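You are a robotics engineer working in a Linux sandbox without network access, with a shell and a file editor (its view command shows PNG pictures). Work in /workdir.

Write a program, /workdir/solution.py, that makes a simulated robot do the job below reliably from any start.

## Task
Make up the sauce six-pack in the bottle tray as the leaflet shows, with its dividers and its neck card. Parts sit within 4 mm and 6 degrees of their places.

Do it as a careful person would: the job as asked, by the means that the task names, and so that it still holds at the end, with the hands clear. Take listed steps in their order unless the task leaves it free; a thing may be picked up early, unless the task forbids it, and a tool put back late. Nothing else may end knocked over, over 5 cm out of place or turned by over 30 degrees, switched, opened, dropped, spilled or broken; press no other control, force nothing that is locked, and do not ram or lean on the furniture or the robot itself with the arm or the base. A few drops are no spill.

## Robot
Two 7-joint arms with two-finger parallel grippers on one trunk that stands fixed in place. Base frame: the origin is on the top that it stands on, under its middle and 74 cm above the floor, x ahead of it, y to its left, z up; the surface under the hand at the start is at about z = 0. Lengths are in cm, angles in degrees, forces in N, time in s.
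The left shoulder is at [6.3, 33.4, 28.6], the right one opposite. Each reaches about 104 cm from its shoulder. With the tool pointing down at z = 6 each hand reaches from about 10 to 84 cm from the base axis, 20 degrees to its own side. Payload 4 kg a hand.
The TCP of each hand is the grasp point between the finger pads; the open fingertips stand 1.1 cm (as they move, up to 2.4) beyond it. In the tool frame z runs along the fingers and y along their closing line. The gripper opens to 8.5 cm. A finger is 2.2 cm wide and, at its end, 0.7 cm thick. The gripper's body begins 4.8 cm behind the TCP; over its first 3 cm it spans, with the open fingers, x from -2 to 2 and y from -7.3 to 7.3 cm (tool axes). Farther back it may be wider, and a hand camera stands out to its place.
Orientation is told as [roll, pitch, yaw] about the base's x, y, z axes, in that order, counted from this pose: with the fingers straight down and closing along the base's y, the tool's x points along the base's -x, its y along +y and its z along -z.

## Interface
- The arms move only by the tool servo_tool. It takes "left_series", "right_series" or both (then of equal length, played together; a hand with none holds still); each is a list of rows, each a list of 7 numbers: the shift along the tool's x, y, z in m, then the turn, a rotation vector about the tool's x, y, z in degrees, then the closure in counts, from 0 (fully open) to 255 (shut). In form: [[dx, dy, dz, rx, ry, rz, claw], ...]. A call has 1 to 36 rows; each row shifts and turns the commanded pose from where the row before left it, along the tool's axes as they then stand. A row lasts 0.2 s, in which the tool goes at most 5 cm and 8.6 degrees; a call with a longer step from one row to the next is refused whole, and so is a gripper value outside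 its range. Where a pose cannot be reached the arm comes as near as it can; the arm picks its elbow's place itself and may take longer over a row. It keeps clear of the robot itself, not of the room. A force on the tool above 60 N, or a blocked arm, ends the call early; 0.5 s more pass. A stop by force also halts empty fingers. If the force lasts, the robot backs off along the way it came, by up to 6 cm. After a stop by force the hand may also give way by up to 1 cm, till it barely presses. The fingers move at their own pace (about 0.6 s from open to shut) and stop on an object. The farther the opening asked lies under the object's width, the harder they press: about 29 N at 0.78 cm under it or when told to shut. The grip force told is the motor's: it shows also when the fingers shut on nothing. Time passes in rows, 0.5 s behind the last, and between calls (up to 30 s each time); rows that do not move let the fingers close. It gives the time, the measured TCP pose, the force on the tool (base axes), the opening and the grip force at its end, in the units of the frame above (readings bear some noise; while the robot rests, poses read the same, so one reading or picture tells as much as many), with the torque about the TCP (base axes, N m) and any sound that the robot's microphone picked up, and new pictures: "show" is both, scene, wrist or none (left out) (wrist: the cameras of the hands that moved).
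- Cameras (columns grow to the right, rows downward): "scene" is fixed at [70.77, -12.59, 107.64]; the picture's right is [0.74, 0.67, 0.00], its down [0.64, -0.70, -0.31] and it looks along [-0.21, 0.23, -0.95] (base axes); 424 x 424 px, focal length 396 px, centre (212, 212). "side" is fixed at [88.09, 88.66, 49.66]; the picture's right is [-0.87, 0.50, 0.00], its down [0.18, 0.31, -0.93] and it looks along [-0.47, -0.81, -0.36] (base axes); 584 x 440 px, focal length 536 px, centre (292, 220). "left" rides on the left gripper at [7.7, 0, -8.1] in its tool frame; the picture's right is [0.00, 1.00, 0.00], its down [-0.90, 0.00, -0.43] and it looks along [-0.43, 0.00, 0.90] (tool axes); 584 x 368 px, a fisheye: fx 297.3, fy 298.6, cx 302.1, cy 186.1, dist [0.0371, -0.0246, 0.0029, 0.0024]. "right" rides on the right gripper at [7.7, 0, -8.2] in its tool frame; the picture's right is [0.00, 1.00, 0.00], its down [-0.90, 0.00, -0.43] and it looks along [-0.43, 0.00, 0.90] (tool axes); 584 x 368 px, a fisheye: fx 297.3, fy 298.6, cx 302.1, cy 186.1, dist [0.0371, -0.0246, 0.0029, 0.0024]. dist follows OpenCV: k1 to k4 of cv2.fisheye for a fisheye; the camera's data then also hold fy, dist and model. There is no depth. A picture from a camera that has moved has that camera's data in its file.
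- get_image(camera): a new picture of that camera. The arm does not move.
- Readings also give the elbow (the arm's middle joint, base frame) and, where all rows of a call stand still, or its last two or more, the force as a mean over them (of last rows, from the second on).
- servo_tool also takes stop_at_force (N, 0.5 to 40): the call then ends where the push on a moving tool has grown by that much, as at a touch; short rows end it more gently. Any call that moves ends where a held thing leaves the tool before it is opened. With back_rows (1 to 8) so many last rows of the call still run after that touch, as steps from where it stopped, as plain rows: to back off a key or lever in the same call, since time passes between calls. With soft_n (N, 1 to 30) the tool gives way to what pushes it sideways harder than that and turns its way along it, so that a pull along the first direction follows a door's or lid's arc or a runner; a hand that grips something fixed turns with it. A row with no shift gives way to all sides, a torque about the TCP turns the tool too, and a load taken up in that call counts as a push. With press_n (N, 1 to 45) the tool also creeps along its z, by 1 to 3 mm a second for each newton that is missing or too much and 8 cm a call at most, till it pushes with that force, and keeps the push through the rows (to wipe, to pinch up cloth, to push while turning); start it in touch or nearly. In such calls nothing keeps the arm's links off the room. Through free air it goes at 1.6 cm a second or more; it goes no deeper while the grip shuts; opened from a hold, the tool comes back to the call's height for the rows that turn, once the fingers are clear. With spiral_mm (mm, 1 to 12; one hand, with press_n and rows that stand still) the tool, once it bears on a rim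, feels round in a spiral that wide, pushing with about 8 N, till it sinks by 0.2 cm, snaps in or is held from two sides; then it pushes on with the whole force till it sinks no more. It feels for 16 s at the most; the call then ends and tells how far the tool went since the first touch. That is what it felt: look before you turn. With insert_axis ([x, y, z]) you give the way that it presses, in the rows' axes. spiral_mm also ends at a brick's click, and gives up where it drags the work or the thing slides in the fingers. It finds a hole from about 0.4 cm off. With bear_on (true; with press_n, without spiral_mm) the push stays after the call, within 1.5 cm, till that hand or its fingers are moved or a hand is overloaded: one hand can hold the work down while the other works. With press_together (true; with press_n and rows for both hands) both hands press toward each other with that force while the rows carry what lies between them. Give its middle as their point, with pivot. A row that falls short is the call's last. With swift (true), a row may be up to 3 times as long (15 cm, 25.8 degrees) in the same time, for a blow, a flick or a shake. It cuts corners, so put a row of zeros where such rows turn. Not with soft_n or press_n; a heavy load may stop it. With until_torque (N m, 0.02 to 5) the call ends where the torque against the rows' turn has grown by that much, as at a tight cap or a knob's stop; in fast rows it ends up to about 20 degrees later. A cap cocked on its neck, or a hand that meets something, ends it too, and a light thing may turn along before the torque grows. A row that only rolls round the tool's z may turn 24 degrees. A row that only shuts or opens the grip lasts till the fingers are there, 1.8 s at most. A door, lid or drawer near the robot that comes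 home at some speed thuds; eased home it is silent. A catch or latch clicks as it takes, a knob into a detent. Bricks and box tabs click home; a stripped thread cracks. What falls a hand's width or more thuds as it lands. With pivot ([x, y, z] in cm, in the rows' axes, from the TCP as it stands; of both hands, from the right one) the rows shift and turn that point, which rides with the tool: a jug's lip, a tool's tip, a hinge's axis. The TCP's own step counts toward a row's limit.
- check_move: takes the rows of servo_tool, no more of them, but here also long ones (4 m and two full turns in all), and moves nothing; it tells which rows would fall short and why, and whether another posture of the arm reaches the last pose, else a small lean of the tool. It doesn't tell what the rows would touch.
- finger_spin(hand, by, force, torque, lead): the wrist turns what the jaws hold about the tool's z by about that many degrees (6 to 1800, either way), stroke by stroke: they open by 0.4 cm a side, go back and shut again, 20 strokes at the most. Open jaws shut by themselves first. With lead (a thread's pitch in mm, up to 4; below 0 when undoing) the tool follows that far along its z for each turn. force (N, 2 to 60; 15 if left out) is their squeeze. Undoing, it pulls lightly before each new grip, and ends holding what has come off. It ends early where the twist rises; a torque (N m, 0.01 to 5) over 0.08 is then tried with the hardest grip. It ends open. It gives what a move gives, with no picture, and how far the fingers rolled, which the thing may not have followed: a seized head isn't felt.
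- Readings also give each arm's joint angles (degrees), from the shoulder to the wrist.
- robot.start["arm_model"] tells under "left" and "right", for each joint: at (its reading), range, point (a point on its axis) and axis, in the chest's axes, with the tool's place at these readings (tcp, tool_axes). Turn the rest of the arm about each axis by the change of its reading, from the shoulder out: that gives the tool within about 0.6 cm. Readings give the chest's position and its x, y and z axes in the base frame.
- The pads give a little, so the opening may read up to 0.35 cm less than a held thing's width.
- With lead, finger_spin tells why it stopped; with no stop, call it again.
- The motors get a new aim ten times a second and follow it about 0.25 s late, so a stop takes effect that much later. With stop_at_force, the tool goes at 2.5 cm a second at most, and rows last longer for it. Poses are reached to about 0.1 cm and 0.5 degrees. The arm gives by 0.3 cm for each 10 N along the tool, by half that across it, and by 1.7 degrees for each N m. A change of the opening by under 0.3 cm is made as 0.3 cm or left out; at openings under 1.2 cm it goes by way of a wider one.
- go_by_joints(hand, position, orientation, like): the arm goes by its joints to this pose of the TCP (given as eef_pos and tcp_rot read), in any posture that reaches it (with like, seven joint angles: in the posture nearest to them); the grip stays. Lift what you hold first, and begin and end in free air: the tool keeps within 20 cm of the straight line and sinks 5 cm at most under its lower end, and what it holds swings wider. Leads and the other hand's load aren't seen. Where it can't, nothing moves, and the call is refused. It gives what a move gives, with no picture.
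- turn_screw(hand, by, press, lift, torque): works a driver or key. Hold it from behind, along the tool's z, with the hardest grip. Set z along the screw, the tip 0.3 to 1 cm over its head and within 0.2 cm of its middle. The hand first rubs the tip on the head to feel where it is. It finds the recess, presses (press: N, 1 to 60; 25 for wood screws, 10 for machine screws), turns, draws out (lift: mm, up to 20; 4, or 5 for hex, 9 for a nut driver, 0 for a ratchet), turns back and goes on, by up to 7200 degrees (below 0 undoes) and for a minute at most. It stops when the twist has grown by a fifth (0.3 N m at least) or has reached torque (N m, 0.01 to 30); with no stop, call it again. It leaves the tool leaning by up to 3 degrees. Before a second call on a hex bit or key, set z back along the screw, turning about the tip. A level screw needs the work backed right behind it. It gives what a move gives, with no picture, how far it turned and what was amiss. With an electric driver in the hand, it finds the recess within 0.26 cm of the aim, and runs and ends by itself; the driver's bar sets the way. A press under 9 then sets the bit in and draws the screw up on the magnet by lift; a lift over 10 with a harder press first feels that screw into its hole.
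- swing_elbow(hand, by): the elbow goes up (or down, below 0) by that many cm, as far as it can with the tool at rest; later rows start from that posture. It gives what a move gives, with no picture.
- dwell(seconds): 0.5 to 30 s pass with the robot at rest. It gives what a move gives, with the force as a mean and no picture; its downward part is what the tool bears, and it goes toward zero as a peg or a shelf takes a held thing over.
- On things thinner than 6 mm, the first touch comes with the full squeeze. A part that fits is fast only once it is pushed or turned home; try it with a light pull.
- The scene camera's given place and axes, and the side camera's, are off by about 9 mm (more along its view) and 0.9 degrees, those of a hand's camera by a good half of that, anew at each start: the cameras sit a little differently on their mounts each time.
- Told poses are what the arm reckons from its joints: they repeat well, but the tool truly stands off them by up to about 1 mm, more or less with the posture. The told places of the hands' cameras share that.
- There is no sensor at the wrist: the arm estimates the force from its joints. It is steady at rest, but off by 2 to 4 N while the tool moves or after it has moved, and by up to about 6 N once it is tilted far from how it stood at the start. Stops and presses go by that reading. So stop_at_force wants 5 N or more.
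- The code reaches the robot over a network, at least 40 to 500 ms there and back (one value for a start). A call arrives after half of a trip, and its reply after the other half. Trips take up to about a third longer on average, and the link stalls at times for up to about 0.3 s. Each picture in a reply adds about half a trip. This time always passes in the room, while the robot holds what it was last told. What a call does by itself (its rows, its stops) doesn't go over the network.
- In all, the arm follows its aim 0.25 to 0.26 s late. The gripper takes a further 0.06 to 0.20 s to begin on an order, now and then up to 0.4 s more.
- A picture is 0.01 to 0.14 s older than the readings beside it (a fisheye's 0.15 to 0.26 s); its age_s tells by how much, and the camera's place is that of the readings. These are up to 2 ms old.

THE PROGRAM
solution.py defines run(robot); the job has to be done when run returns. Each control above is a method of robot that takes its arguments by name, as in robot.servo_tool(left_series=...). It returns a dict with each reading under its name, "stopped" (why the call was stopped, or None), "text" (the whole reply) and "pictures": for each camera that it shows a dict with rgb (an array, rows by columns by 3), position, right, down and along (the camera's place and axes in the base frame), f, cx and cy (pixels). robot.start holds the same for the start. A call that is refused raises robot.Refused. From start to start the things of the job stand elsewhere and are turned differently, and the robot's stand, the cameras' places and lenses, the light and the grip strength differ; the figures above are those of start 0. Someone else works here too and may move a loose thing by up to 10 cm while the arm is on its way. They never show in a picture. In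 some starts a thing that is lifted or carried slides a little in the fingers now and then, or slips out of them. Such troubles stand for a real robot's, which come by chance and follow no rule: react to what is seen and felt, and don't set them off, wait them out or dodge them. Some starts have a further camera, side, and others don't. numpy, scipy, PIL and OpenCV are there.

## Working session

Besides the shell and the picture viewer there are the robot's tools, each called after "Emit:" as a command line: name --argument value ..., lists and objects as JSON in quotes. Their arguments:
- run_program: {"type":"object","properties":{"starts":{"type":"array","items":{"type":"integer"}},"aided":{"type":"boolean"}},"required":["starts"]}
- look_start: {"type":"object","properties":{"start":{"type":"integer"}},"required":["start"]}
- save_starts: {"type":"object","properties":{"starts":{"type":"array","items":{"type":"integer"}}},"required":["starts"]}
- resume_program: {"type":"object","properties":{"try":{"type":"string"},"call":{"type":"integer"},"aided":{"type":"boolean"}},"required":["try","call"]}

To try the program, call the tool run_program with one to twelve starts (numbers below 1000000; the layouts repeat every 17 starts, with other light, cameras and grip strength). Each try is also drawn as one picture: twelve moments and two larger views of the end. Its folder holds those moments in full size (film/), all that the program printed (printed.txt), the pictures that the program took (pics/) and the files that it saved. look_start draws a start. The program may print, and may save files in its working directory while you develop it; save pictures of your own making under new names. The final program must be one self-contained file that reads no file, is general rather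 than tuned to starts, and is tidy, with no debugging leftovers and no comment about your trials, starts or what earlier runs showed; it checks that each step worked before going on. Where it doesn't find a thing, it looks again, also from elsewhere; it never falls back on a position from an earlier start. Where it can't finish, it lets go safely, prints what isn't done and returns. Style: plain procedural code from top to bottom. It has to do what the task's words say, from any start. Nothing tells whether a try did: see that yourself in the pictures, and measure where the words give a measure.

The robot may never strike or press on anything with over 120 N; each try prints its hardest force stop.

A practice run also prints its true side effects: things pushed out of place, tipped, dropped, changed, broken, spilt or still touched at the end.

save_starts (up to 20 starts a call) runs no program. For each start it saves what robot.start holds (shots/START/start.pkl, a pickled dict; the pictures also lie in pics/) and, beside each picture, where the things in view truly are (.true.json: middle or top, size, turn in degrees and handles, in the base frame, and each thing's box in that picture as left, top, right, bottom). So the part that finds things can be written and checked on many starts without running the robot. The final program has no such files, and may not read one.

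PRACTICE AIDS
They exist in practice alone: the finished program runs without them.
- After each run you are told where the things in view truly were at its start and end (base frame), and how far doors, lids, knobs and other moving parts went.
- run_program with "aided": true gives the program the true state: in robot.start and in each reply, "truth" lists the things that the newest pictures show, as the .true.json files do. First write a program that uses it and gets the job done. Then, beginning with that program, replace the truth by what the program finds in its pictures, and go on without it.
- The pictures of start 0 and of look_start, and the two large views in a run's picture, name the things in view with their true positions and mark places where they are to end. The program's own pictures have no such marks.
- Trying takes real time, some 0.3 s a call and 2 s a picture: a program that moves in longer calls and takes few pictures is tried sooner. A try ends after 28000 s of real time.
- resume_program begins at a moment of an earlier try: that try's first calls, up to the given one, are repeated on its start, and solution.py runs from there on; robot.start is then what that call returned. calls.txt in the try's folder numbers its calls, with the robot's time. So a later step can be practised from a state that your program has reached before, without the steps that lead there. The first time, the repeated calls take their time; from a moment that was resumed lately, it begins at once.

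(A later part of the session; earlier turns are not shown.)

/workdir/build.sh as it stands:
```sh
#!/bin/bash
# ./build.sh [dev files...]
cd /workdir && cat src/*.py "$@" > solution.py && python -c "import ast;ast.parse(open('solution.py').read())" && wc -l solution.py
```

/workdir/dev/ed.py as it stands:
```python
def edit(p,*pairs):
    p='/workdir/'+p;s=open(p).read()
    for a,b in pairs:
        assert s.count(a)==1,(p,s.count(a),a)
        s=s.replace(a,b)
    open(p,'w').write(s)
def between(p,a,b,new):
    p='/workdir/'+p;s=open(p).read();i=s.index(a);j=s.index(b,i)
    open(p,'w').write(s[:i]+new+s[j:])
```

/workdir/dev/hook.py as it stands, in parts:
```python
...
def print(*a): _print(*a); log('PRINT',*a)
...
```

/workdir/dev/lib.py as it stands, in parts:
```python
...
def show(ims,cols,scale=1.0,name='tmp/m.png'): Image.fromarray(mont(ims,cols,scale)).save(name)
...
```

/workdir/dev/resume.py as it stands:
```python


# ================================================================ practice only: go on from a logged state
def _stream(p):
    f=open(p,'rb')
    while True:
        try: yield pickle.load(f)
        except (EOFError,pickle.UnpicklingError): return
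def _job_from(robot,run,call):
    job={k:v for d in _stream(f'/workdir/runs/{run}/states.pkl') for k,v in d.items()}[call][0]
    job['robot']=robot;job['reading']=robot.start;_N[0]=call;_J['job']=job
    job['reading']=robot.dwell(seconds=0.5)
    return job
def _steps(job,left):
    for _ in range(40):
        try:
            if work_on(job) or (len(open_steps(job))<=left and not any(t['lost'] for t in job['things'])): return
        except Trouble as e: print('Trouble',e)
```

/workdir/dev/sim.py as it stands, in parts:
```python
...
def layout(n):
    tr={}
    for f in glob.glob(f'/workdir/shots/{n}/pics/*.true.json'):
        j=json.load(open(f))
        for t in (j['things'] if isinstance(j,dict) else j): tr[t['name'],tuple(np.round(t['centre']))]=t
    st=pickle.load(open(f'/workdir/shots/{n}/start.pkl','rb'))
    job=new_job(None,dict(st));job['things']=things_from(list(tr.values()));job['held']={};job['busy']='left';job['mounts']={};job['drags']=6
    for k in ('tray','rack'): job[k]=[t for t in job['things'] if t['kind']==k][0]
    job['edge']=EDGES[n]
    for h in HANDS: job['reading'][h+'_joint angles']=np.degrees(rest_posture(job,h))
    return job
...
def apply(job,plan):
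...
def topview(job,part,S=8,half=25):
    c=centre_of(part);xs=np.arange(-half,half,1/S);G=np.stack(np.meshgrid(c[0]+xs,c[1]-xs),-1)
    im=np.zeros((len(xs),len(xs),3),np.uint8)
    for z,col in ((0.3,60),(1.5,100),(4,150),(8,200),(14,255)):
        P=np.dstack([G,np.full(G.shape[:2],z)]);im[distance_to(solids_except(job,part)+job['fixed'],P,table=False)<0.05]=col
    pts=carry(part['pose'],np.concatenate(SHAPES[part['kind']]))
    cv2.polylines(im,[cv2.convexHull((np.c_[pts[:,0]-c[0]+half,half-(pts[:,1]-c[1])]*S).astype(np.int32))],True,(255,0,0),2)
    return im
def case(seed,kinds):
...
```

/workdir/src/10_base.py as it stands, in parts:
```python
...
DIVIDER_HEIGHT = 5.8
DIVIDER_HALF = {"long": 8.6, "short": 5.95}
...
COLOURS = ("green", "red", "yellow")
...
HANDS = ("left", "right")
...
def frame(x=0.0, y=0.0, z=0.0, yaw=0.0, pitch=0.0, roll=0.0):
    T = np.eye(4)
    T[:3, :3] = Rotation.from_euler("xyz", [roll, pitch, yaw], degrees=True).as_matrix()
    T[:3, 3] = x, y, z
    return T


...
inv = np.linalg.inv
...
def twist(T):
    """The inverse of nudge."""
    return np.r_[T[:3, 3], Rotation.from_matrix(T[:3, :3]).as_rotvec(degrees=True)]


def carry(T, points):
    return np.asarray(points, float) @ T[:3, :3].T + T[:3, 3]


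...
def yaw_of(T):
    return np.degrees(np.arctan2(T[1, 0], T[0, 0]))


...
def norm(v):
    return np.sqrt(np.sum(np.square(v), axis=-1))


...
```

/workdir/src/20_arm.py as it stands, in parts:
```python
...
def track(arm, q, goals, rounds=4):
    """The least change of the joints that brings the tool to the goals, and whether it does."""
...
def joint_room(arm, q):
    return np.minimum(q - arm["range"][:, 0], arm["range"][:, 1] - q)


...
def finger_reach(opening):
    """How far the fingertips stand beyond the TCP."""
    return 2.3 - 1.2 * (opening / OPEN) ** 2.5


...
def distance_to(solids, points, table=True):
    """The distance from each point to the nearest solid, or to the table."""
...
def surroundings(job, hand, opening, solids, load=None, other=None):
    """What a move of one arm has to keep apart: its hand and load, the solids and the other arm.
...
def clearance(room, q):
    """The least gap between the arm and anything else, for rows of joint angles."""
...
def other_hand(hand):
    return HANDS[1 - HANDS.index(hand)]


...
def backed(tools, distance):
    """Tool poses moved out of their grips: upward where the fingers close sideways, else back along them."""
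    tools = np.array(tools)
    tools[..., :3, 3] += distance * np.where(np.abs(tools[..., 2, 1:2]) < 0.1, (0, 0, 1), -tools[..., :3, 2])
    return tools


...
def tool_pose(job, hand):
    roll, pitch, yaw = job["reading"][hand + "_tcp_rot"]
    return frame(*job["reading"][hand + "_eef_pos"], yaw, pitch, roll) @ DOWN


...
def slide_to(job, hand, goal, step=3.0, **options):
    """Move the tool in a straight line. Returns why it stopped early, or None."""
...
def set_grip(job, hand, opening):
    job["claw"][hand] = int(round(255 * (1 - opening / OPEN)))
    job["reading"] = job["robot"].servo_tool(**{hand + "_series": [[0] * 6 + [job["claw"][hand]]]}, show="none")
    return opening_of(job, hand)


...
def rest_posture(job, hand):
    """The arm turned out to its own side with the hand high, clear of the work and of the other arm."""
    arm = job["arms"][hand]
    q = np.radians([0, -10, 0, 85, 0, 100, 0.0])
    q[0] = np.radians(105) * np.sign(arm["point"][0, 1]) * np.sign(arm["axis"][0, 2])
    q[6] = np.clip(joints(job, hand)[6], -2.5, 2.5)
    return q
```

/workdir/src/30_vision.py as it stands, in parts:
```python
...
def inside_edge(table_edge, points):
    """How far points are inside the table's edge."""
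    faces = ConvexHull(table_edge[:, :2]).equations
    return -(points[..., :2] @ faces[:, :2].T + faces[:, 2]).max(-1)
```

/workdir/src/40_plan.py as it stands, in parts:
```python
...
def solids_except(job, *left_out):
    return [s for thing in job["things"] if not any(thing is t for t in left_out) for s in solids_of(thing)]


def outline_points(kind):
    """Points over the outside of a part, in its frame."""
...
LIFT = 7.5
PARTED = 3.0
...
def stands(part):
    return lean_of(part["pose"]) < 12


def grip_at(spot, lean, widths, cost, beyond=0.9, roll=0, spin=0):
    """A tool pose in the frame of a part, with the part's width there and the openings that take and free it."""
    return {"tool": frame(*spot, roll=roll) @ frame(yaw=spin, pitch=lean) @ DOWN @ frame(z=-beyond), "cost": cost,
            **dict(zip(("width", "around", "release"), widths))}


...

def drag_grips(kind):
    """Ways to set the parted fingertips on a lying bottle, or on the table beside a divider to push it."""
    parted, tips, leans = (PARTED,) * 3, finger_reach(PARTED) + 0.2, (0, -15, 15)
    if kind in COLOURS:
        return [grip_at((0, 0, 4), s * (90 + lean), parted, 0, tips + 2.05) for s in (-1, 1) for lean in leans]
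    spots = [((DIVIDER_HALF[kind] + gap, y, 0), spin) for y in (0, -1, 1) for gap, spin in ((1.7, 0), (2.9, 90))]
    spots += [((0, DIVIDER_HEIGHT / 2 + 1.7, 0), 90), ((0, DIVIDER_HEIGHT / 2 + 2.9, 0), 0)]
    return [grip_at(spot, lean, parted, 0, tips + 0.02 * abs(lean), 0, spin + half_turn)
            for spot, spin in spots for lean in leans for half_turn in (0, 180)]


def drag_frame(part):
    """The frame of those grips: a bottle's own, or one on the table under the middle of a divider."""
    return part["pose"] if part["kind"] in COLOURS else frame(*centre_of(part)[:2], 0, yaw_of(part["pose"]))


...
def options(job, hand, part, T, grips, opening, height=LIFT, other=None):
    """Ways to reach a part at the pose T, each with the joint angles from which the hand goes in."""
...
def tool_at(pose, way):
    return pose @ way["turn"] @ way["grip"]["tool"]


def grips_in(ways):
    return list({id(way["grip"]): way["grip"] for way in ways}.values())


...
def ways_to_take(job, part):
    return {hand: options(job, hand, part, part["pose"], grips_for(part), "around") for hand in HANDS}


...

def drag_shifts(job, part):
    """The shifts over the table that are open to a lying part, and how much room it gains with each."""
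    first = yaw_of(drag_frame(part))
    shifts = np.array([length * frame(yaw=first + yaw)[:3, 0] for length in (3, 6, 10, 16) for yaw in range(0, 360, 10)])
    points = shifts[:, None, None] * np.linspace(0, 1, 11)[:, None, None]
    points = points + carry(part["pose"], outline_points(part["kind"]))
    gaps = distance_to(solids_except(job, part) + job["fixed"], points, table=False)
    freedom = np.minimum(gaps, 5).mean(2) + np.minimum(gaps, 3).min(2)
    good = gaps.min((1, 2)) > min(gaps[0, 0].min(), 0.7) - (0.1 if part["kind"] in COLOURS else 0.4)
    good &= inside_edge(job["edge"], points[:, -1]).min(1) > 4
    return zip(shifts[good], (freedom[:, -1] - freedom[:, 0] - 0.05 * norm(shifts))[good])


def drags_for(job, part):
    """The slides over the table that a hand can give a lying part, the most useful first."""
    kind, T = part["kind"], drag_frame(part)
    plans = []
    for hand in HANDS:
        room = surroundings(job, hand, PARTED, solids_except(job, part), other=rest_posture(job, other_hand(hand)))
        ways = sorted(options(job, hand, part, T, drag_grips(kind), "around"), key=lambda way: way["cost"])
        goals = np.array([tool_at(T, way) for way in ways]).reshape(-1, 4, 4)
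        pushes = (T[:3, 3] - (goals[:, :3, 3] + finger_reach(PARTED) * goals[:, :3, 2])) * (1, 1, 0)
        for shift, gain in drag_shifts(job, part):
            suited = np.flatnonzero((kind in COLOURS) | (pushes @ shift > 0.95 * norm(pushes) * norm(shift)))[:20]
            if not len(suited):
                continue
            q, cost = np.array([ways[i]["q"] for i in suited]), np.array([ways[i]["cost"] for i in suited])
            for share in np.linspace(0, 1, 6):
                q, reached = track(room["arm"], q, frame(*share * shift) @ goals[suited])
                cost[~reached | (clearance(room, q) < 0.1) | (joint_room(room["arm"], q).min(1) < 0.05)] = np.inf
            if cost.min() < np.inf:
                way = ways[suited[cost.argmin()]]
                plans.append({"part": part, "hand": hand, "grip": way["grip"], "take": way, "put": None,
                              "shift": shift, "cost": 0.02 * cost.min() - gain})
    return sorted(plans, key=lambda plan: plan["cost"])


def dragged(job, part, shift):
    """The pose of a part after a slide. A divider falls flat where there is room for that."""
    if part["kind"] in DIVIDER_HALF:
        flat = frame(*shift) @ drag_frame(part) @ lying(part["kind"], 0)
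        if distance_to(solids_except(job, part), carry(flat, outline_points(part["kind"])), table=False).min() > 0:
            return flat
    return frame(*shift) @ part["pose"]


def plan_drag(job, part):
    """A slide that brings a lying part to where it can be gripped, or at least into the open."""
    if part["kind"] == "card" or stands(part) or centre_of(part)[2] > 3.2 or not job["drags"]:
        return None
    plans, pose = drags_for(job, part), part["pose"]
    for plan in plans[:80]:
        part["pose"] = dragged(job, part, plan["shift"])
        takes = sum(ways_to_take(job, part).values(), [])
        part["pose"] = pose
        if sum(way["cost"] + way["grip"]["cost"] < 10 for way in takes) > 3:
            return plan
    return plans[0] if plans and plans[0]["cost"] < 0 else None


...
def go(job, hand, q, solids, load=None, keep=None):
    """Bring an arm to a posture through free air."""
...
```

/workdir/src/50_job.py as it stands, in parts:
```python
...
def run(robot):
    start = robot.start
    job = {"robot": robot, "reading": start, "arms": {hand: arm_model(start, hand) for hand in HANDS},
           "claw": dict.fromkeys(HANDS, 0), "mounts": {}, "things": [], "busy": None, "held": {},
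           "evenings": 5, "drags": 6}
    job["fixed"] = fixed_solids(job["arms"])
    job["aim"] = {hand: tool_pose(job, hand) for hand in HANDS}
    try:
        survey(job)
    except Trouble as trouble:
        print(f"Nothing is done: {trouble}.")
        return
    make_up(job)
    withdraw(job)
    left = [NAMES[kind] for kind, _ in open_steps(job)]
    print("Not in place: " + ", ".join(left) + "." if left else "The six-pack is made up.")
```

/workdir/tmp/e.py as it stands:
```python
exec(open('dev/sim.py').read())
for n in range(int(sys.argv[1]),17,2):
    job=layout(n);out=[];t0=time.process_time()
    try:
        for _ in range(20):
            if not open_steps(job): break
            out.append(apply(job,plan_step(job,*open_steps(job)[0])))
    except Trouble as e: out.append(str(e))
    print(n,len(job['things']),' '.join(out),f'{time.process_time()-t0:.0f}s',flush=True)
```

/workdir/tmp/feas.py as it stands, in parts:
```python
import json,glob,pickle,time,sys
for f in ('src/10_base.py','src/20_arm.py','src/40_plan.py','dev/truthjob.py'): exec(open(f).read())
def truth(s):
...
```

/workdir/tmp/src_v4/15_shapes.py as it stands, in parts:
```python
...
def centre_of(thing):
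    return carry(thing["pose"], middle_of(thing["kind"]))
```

```bash
cd /workdir && export OMP_NUM_THREADS=1; (python tmp/e.py 0 > tmp/e0.txt 2>&1; python tmp/e.py 1 > tmp/e1.txt 2>&1) & cat > tmp/k3.py <<'E'
exec(open('dev/sim.py').read())
ims=[]
for seed in eval(sys.argv[1]):
    job,part=case(seed,['long','short']);kind=part['kind']
    im=topview(job,part);T=drag_frame(part);c=centre_of(part)
    for h in HANDS:
        for w in options(job,h,part,T,drag_grips(kind),'around'):
            g=tool_at(T,w);p=g[:3,3]+finger_reach(PARTED)*g[:3,2]
            cv2.circle(im,(int((p[0]-c[0]+25)*8),int((25-p[1]+c[1])*8)),3,(0,255,0),-1)
    for s,g in drag_shifts(job,part): cv2.circle(im,(int((s[0]+25)*8),int((25-s[1])*8)),2,(0,128,255) if g>0 else (128,0,128),-1)
    cv2.putText(im,str(seed),(4,16),0,.6,(255,255,0),2);ims.append(im)
    print(seed,[(p['hand'][0],p['shift'][:2].round(0).tolist(),round(float(p['cost']),1)) for p in drags_for(job,part)][:5])
show(ims,4)
E
python tmp/k3.py "(5,7,12,15,19,22,24)"; wait; cut -c1-150 tmp/e0.txt tmp/e1.txt
```

```text
5 [('r', [-3.0, 1.0], 0.5), ('l', [-3.0, 1.0], 0.5)]
7 [('l', [-3.0, -1.0], -0.9), ('l', [-3.0, -1.0], -0.4), ('l', [-3.0, 0.0], 0.3), ('l', [-3.0, 1.0], 1.0), ('l', [-6.0, 1.0], 1.6)]
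12 [('r', [-3.0, -0.0], -0.4), ('r', [-3.0, -1.0], 0.2)]
15 []
19 [('l', [-6.0, -2.0], -0.7), ('l', [-3.0, -1.0], -0.4), ('l', [-6.0, -1.0], -0.3), ('l', [-3.0, -1.0], -0.2), ('l', [-6.0, -0.0], -0.0)]
22 []
24 []
0 13 l1(0.3,2.6) l3(0.3,2.6) l2(0.3,2.6) l1(2.6,5.0) l1(2.6,5.0) l0(2.6,5.0) l0(2.6,5.0) l1(2.6,5.0) l1(2.6,5.0) l2(0.3,3.0) 12s
2 13 l6(0.3,2.6) l5(0.3,2.6) l5(0.3,2.6) l2(2.6,5.0) l3(2.6,5.0) l1(2.6,5.0) r4(2.6,5.0) r1(2.6,5.0) r1(2.6,5.0) l5(0.3,3.0) 9s
4 13 l2(0.3,2.6) l3(0.3,2.6) l2(0.3,2.6) l0(2.6,5.0) l1(2.6,5.0) l0(2.6,5.0) l1(2.6,5.0) l1(2.6,5.0) l2(2.6,5.0) l2(0.3,3.0) 11s
6 13 l2(0.3,2.6) l3(0.3,2.6) l3(0.3,2.6) l1(2.6,5.0) l1(2.6,5.0) l1(2.6,5.0) l3(2.6,5.0) l1(2.6,5.0) l2(2.6,5.0) l2(0.3,3.0) 12s
8 13 r3(0.3,2.6) r3(0.3,2.6) r2(0.3,2.6) r0(2.6,5.0) r1(2.6,5.0) r0(2.6,5.0) r1(2.6,5.0) r1(2.6,5.0) l2(2.6,5.0) r3(0.3,3.0) 12s
10 13 l5(0.3,2.6) l5(0.3,2.6) l5(0.3,2.6) l1(2.6,5.0) r4(2.6,5.0) r0(2.6,5.0) r3(2.6,5.0) r1(2.6,5.0) r2(2.6,5.0) l8(0.3,3.0) 10s
12 13 l5(0.3,2.6) l5(0.3,2.6) l4(0.3,2.6) l2(2.6,5.0) r3(2.6,5.0) r1(2.6,5.0) r3(2.6,5.0) r1(2.6,5.0) r4(2.6,5.0) l4(0.3,3.0) 11s
14 12 l5(0.3,2.6) r4(0.3,2.6) r4(0.3,2.6) r1(2.6,5.0) l3(2.6,5.0) r4(2.6,5.0) r3(2.6,5.0) l4(2.6,5.0) l3(2.6,5.0) l3(0.3,3.0) 8s
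16 13 l6(0.3,2.6) l5(0.3,2.6) l5(0.3,2.6) l2(2.6,5.0) l3(2.6,5.0) l1(2.6,5.0) r4(2.6,5.0) r1(2.6,5.0) r1(2.6,5.0) l5(0.3,3.0) 11s
1 13 l1(0.3,2.6) l3(0.3,2.6) l2(0.3,2.6) l0(2.6,5.0) l0(2.6,5.0) l0(2.6,5.0) l1(2.6,5.0) l1(2.6,5.0) l2(2.6,5.0) l2(0.3,3.0) 11s
3 13 l1(0.3,2.6) l3(0.3,2.6) l2(0.3,2.6) l0(2.6,5.0) l1(2.6,5.0) l1(2.6,5.0) r2(2.6,5.0) r1(2.6,5.0) l2(2.6,5.0) l2(0.3,3.0) 10s
5 13 l5(0.3,2.6) l5(0.3,2.6) l4(0.3,2.6) l2(2.6,5.0) l4(2.6,5.0) l2(2.6,5.0) r4(2.6,5.0) r1(2.6,5.0) r1(2.6,5.0) l8(0.3,3.0) 11s
7 13 l5(0.3,2.6) l5(0.3,2.6) l5(0.3,2.6) l2(2.6,5.0) l4(2.6,5.0) l1(2.6,5.0) r4(2.6,5.0) r1(2.6,5.0) r1(2.6,5.0) l5(0.3,3.0) 8s
9 13 l2(0.3,2.6) l3(0.3,2.6) l3(0.3,2.6) l1(2.6,5.0) l2(2.6,5.0) l0(2.6,5.0) l4(2.6,5.0) l2(2.6,5.0) l3(2.6,5.0) l3(0.3,3.0) 8s
11 13 r3(0.3,2.6) r3(0.3,2.6) r3(0.3,2.6) r0(2.6,5.0) l2(2.6,5.0) l0(2.6,5.0) l1(2.6,5.0) l1(2.6,5.0) l1(2.6,5.0) l2(0.3,3.0) 9s
13 13 l2(0.3,2.6) l3(0.3,2.6) l3(0.3,2.6) l1(2.6,5.0) l1(2.6,5.0) l0(2.6,5.0) l1(2.6,5.0) l1(2.6,5.0) l1(2.6,5.0) l2(0.3,3.0) 9s
15 13 l7(0.3,2.6) l5(0.3,2.6) l4(0.3,2.6) l1(2.6,5.0) l3(2.6,5.0) l1(2.6,5.0) r4(2.6,5.0) r1(2.6,5.0) r1(2.6,5.0) l5(0.3,3.0) 9s
```

View /workdir/tmp/m.png

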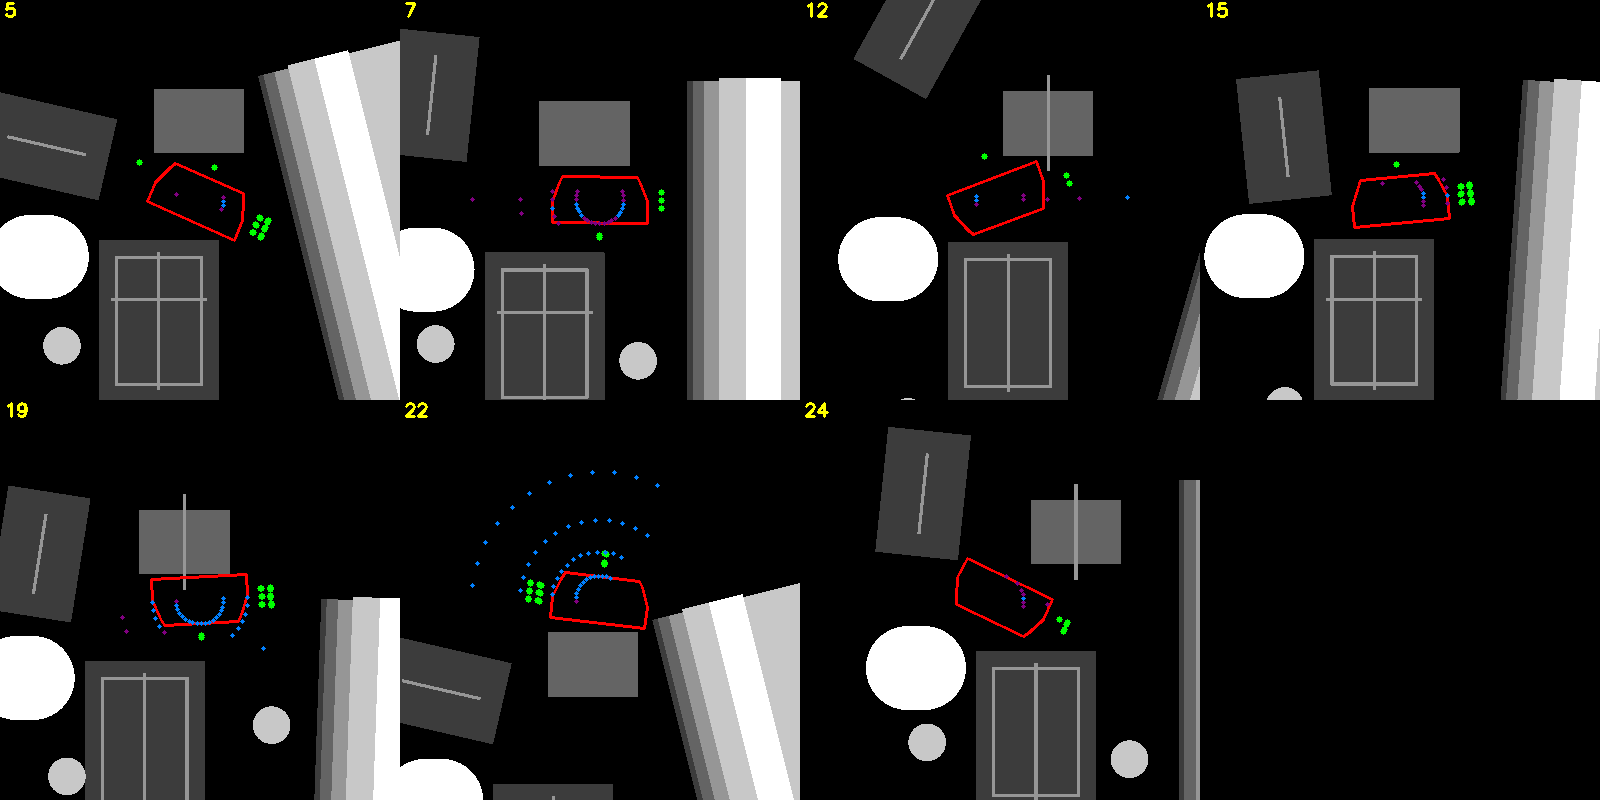

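```bash
cd /workdir && cat > dev/x1.py <<'E'
def _run(robot):
    job=_job_from(robot,'017_start209',163);h='left'
    def true():
        t=robot.get_image(camera=h)['truth'];t=[x for x in t if 'short' in x['name'] and x['tilt']>45][0]
        return frame(*t['centre'][:2],0,t['yaw']),t
    part=[p for p in job['things'] if p['kind']=='short' and not stands(p)][0]
    T=drag_frame(part)
    g=grip_at((0,0,.3),0,(3,3,3),0,finger_reach(3)+.2,0,90)
    way=min(options(job,h,part,T,[g],'around'),key=lambda w:w['cost'])
    go(job,h,way['q'],solids_except(job));s=1
    for opening,x,spin,press,d in [(3,0,90,8,(0,6)),(3,0,90,4,(0,6)),(3,0,90,15,(0,6)),(3,0,90,8,(6,0)),(0,2.5,90,8,(0,6)),(0,2.5,0,8,(6,0)),(3,2.5,0,8,(0,6)),(6,0,90,8,(6,0))]:
        set_grip(job,h,opening);T,a=true()
        goal=min((T@frame(yaw=y)@grip_at((x,0,.3),0,(3,3,3),0,finger_reach(opening)+.2,0,spin+z)['tool'] for y in (0,180) for z in (0,180)),key=lambda G:norm(twist(inv(job['aim'][h])@G)[3:]))
        s=-s;shift=s*np.array([*d,0.])
        slide_to(job,h,backed(goal,LIFT));slide_to(job,h,backed(goal,-1),1.0,stop_at_force=6)
        z=tool_pose(job,h)[2,3];p0=tool_pose(job,h)[:3,3]
        r=slide_to(job,h,frame(*shift)@job['aim'][h],.4,press_n=press);f=job['reading'][h+'_ft_force'];p1=tool_pose(job,h)[:3,3]
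        slide_to(job,h,backed(job['aim'][h],LIFT));_,b=true()
        print(opening,x,spin,press,shift[:2],'tool',(p1-p0).round(1),'part',(np.array(b['centre'])-a['centre']).round(1),b['yaw']-a['yaw'],f,r)
E
./build.sh dev/hook.py dev/resume.py dev/x1.py
```

```text
2124 solution.py
```

Emit:
resume_program --try "017_start209" --call 163 --aided true

```text
start 209: the program ran to its end; ended at 605 s after 58 calls; force stops 0; side effects: none; picture: runs/019_start209/film.png
truly, at the start (base frame, cm): long divider middle [29.0, 50.0, 3.5], turned -90.0 degrees; short divider middle [21.0, 50.0, 3.5], turned -90.0 degrees; short divider middle [25.0, 50.0, 3.5], turned -90.0 degrees; red sauce bottle middle [41.0, -4.1, 6.5], turned -131.0 degrees; red sauce bottle middle [25.2, -16.4, 6.5], turned -119.0 degrees; green sauce bottle middle [10.7, 11.4, 6.5], turned 173.0 degrees; green sauce bottle middle [7.9, 21.9, 6.5], turned -137.0 degrees; yellow sauce bottle middle [25.2, -8.0, 6.5], turned -39.0 degrees; yellow sauce bottle middle [27.7, 3.9, 6.5], turned -168.0 degrees; neck card middle [6.0, 46.9, 3.2], turned -13.0 degrees; six-pack leaflet middle [47.2, 37.0, 13.3], turned -76.0 degrees; bottle tray middle [20.0, 25.0, 2.6], turned -90.0 degrees
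truly, at the end (base frame, cm): long divider middle [19.9, 25.1, 3.2], turned 90.0 degrees; short divider middle [21.0, 50.0, 3.5], turned -90.0 degrees; short divider middle [44.3, 54.5, 0.2], turned -78.0 degrees; red sauce bottle middle [41.0, -4.1, 6.5], turned -131.0 degrees; red sauce bottle middle [25.2, -16.4, 6.5], turned -119.0 degrees; green sauce bottle middle [10.7, 11.4, 6.5], turned 173.0 degrees; green sauce bottle middle [7.9, 21.9, 6.5], turned -137.0 degrees; yellow sauce bottle middle [25.2, -8.0, 6.5], turned -39.0 degrees; yellow sauce bottle middle [27.7, 3.9, 6.5], turned -168.0 degrees; neck card middle [6.0, 46.9, 3.2], turned -13.0 degrees; six-pack leaflet middle [43.7, 28.4, 13.4], turned -63.0 degrees; bottle tray middle [19.9, 25.1, 2.6], turned -90.0 degrees
3 0 90 8 [-0. -6.] tool [ 0.1 -5.8 -0. ] part [ 0.  -3.5  0. ] 1.0 [0.0, 4.7, 7.2] None
3 0 90 4 [0. 6.] tool [-0.1  6.  -0. ] part [0.1 2.2 0. ] 0.0 [0.6, 1.0, 0.6] None
3 0 90 15 [-0. -6.] tool [ 0.3 -5.4 -0.1] part [ 0.1 -3.1  0. ] 1.0 [0.4, 9.5, 14.4] fell short
3 0 90 8 [6. 0.] tool [ 5.9  0.  -0. ] part [4.9 0.4 0. ] -3.0 [-2.9, 3.9, 4.4] None
0 2.5 90 8 [-0. -6.] tool [ 0.1 -5.6  0. ] part [-0.6 -3.7  0. ] 9.0 [0.7, 6.5, 7.4] None
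0 2.5 0 8 [6. 0.] tool [5.9 0.2 0. ] part [5.3 0.2 0. ] 4.0 [-2.6, 1.1, 5.5] None
3 2.5 0 8 [-0. -6.] tool [ 0.1 -5.7  0. ] part [-0.4 -4.1  0. ] 1.0 [0.8, 5.3, 8.9] None
6 0 90 8 [6. 0.] tool [ 5.9  0.1 -0. ] part [3.5 0.4 0. ] -6.0 [-2.9, 2.6, 4.7] None
t 605.0 calls 221 cpu 1 MB 88
```

```bash
cd /workdir && export OMP_NUM_THREADS=1; python - <<'E'
import sys;sys.path.insert(0,'dev')
from ed import *
between('src/40_plan.py','def drag_grips(kind):','def drag_frame(part):','''def drag_grips(part):
    """Ways to set the parted fingertips on a lying part, or on the table beside a divider to push it.

    On a divider the pads lie across its slots, in which they would wedge.
    """
    parted, tips, leans = (PARTED,) * 3, finger_reach(PARTED) + 0.2, (0, -15, 15)
    if part["kind"] in COLOURS:
        return [grip_at((0, 0, 4), s * (90 + lean), parted, 0, tips + 2.05) for s in (-1, 1) for lean in leans]
    end, side = DIVIDER_HALF[part["kind"]], DIVIDER_HEIGHT / 2
    top = centre_of(part)[2] + 0.15 + 2.2 * norm(part["pose"][:2, 1])
    spots = [((end + gap, y, 0), spin, 0) for y in (0, -1, 1) for gap, spin in ((1.7, 0), (2.9, 90))]
    spots += [((0, side + 1.7, 0), 90, 0), ((0, side + 2.9, 0), 0, 0)]
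    spots += [((x, 0, top), spin, 30) for x in (0, 2.5) for spin in (0, 50, -50)]
    return [grip_at(spot, lean, parted, cost, tips + 0.02 * abs(lean), 0, spin + half_turn)
            for spot, spin, cost in spots for lean in leans for half_turn in (0, 180)]


''')
between('src/40_plan.py','def drag_shifts(job, part):','def dragged(job','''def drag_shifts(job, part):
    """The shifts over the table that are open to a lying part, and how much room it gains with each."""
    yaws = yaw_of(drag_frame(part)) + np.arange(0, 360, 10)
    shifts = np.array([length * frame(yaw=yaw)[:3, 0] for length in (3, 6, 10, 16) for yaw in yaws])
    points = shifts[:, None, None] * np.linspace(0, 1, 11)[:, None, None]
    points = points + carry(part["pose"], outline_points(part["kind"]))
    gaps = distance_to(solids_except(job, part) + job["fixed"], points, table=False)
    freedom = np.minimum(gaps, 5).mean(2) + np.minimum(gaps, 3).min(2)
    good = gaps.min((1, 2)) > min(gaps[0, 0].min(), 0.5) - (0.1 if part["kind"] in COLOURS else 0.4)
    good &= inside_edge(job["edge"], points[:, -1]).min(1) > 4
    return list(zip(shifts[good], (freedom[:, -1] - freedom[:, 0] - 0.05 * norm(shifts))[good]))


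def drags_for(job, part):
    """The slides over the table that a hand can give a lying part, the most useful first."""
    T, shifts, plans = drag_frame(part), drag_shifts(job, part), []
    for hand in HANDS:
        ways = options(job, hand, part, T, drag_grips(part), "around")
        if not ways:
            continue
        room = surroundings(job, hand, PARTED, solids_except(job, part), other=rest_posture(job, other_hand(hand)))
        starts, goals = np.array([way["q"] for way in ways]), np.array([tool_at(T, way) for way in ways])
        costs = np.array([way["cost"] + way["grip"]["cost"] for way in ways])
        inward = (centre_of(part) - goals[:, :3, 3] - finger_reach(PARTED) * goals[:, :3, 2]) * (1, 1, 0)
        for shift, gain in shifts:
            suited = np.flatnonzero((norm(inward) < 3.5) | (inward @ shift > 0.95 * norm(inward) * norm(shift)))
            suited = suited[np.argsort(costs[suited])[:40]]
            q, cost = starts[suited], costs[suited]
            for share in np.linspace(0, 1, 6) if len(suited) else []:
                q, reached = track(room["arm"], q, frame(*share * shift) @ goals[suited])
                cost[~reached | (clearance(room, q) < 0.1) | (joint_room(room["arm"], q).min(1) < 0.05)] = np.inf
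            if np.isfinite(cost).any():
                way = ways[suited[cost.argmin()]]
                plans.append({"part": part, "hand": hand, "grip": way["grip"], "take": way, "put": None,
                              "shift": shift, "gain": gain, "cost": 0.03 * cost.min() - gain})
    return sorted(plans, key=lambda plan: plan["cost"])


''')
edit('src/40_plan.py',('''    return plans[0] if plans and plans[0]["cost"] < 0 else None
''','''    return next((plan for plan in plans if plan["gain"] > 0.1), None)
'''))
edit('src/50_job.py',('"drags": 6','"drags": 10'))
edit('tmp/k3.py',('drag_grips(kind)','drag_grips(part)'))
edit('dev/sim.py',("job['drags']=6","job['drags']=10"))
E
(python tmp/f.py long,short 'range(60,120)' > tmp/f1.txt 2>&1 &) ; python tmp/f.py long,short 'range(0,60)' > tmp/f0.txt 2>&1; sleep 45; cat tmp/f0.txt tmp/f1.txt | cut -c1-120 | grep -v "^OK .*\] [lr][0-9]*(5.8,[67].[24])>[lr][0-9]*(0.3,2.6) [0-9]*s"; cat tmp/f0.txt tmp/f1.txt | wc -l
```

```text
BAD 12 short [19. 40.] rDRAG[-3. -0.] l4(0.3,2.6) no arm can bring the short divider to its place 2s
BAD 24 short [16. 41.] rDRAG[3. 0.] l4(0.3,2.6) no arm can bring the short divider to its place 4s
113
```

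```bash
cd /workdir && export OMP_NUM_THREADS=1; cat tmp/f0.txt tmp/f1.txt | grep -c DRAG; cat tmp/f0.txt tmp/f1.txt | grep "BAD\|DRAG" | cut -c1-130; cat > tmp/k4.py <<'E'
exec(open('dev/sim.py').read())
ims=[]
for seed in (12,24):
    job,part=case(seed,['long','short']);kind=part['kind']
    p=plan_drag(job,part);print(apply(job,p))
    im=topview(job,part);T=drag_frame(part);c=centre_of(part)
    for h in HANDS:
        for w in options(job,h,part,T,drag_grips(part),'around'):
            g=tool_at(T,w);p=g[:3,3]+finger_reach(PARTED)*g[:3,2]
            cv2.circle(im,(int((p[0]-c[0]+25)*8),int((25-p[1]+c[1])*8)),3,(0,255,0),-1)
    for s,g in drag_shifts(job,part): cv2.circle(im,(int((s[0]+25)*8),int((25-s[1])*8)),2,(0,128,255) if g>0 else (128,0,128),-1)
    ims.append(im);tk=ways_to_take(job,part)
    print({h:[(g['around'],g['tool'][:3,3].round(1).tolist(),round(float(min(w['cost'] for w in tk[h] if w['grip'] is g)))) for g in grips_in(tk[h])] for h in HANDS})
    print(seed,[(p['hand'][0],p['shift'][:2].round(0).tolist(),round(float(p['gain']),1)) for p in drags_for(job,part)][:5])
show(ims,4)
E
python tmp/k4.py
```

```text
30
OK  4 short [ 14. -23.] lDRAG[-5.  4.] l12(5.8,7.2)>r9(0.3,2.6) 4s
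OK  5 short [25. 40.] rDRAG[ 3. -1.] l13(5.8,7.2)>r10(0.3,2.6) 2s
OK  6 short [44. 40.] lDRAG[ 5. -4.] l12(5.8,7.2)>r10(0.3,2.6) 10s
OK  7 short [27. 42.] rDRAG[ 3. -2.] l13(5.8,7.2)>r9(0.3,2.6) 5s
BAD 12 short [19. 40.] rDRAG[-3. -0.] l4(0.3,2.6) no arm can bring the short divider to its place 2s
OK  15 short [23. 40.] lDRAG[3. 1.] l16(5.8,6.4)>r10(0.3,2.6) 6s
OK  19 short [27. 43.] lDRAG[ 5. -3.] l12(5.8,7.2)>r10(0.3,2.6) 8s
OK  22 short [26. 58.] lDRAG[-0.  6.] l11(5.8,7.2)>r10(0.3,2.6) 6s
BAD 24 short [16. 41.] rDRAG[3. 0.] l4(0.3,2.6) no arm can bring the short divider to its place 4s
OK  25 short [ 43. -29.] rDRAG[10. -1.] r13(5.8,7.2)>l9(0.3,2.6) 4s
OK  32 short [24. 58.] lDRAG[-15.   7.] l12(5.8,7.2)>r10(0.3,2.6) 12s
OK  36 short [25. 58.] lDRAG[9. 3.] l12(5.8,7.2)>r10(0.3,2.6) 8s
OK  41 short [21. 41.] rDRAG[ 6. -1.] l14(5.8,7.2)>r10(0.3,2.6) 5s
OK  46 short [16. 50.] lDRAG[0. 3.] l14(5.8,7.2)>r10(0.3,2.6) 7s
OK  50 short [25. 40.] rDRAG[3. 0.] l13(5.8,7.2)>r10(0.3,2.6) 6s
OK  51 short [ 43. -10.] rDRAG[ 3. -0.] l12(5.8,7.2)>r9(0.3,2.6) 3s
OK  64 short [ 20. -16.] lDRAG[ 2. -2.] l12(5.8,7.2)>r9(0.3,2.6) 1s
OK  66 short [25. 42.] lDRAG[ 2. -2.] l13(5.8,7.2)>r10(0.3,2.6) 13s
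OK  70 short [26. 40.] lDRAG[ 6. -0.] l12(5.8,7.2)>r10(0.3,2.6) 4s
OK  79 long [25.  5.] rDRAG[ -5. -15.] l12(5.8,7.2)>r8(0.3,2.6) 10s
OK  81 long [ 6. -8.] lDRAG[3. 0.] l14(5.8,6.4)>r8(0.3,2.6) 1s
OK  83 short [27. 41.] rDRAG[ 3. -0.] l17(5.8,6.4)>r14(0.3,2.6) 5s
OK  85 short [ 41. -10.] rDRAG[-3. -1.] l12(5.8,7.2)>r9(0.3,2.6) 3s
OK  87 short [18. 42.] rDRAG[16. -3.] l12(5.8,7.2)>r10(0.3,2.6) 4s
OK  90 short [25. 41.] rDRAG[ 3. -1.] l13(5.8,7.2)>r10(0.3,2.6) 3s
OK  92 short [17. 43.] rDRAG[10. -3.] l15(5.8,7.2)>r10(0.3,2.6) 7s
OK  95 short [24. 41.] rDRAG[ 3. -1.] l14(5.8,7.2)>r10(0.3,2.6) 5s
OK  106 short [ 32. -11.] lDRAG[15. -6.] l12(5.8,7.2)>r9(0.3,2.6) 2s
OK  109 short [15. 46.] lDRAG[ 1. 16.] l16(5.8,6.4)>r10(0.3,2.6) 11s
OK  111 short [46. 42.] lDRAG[-11.  12.] l12(5.8,7.2)>r10(0.3,2.6) 12s
rDRAG[-3. -0.]
{'left': [], 'right': []}
12 [('r', [3.0, 0.0], -0.7), ('r', [3.0, 1.0], -0.8), ('r', [6.0, 0.0], -1.0), ('r', [10.0, 0.0], -1.1)]
rDRAG[3. 0.]
{'left': [], 'right': []}
24 [('r', [-3.0, 1.0], -0.3), ('l', [-3.0, 1.0], -0.3), ('r', [-3.0, 0.0], -0.3), ('l', [-3.0, 0.0], -0.3), ('r', [-3.0, 1.0], -0.6)]
```

View /workdir/tmp/m.png

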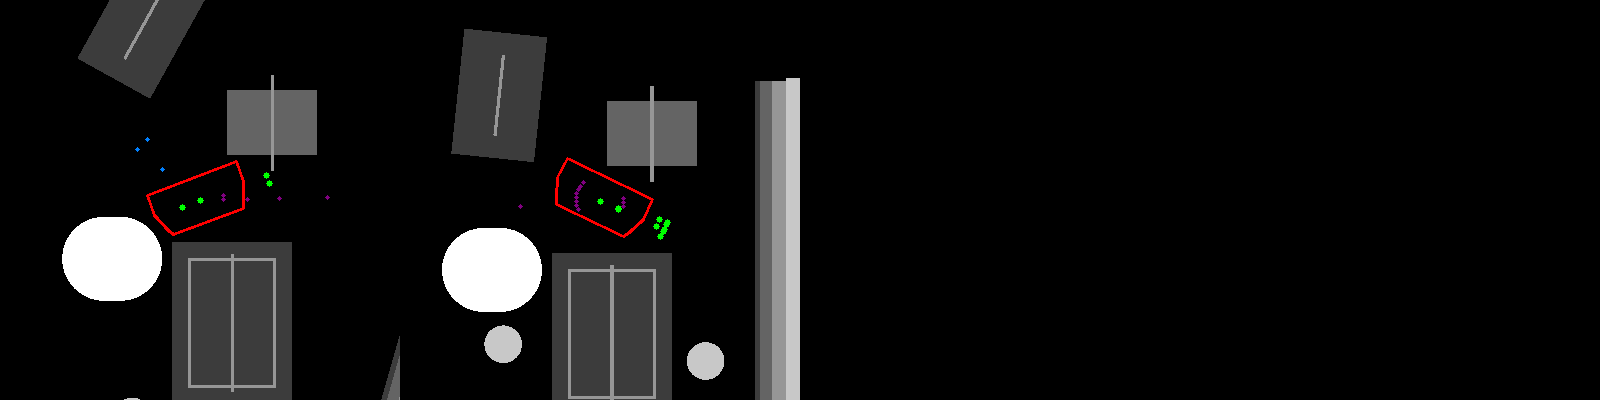

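```bash
cd /workdir && awk 'length>120{print FILENAME": "FNR": "length}' src/*.py; cp -r src tmp/src_v5; ./build.sh dev/hook.py
```

```text
2094 solution.py
```

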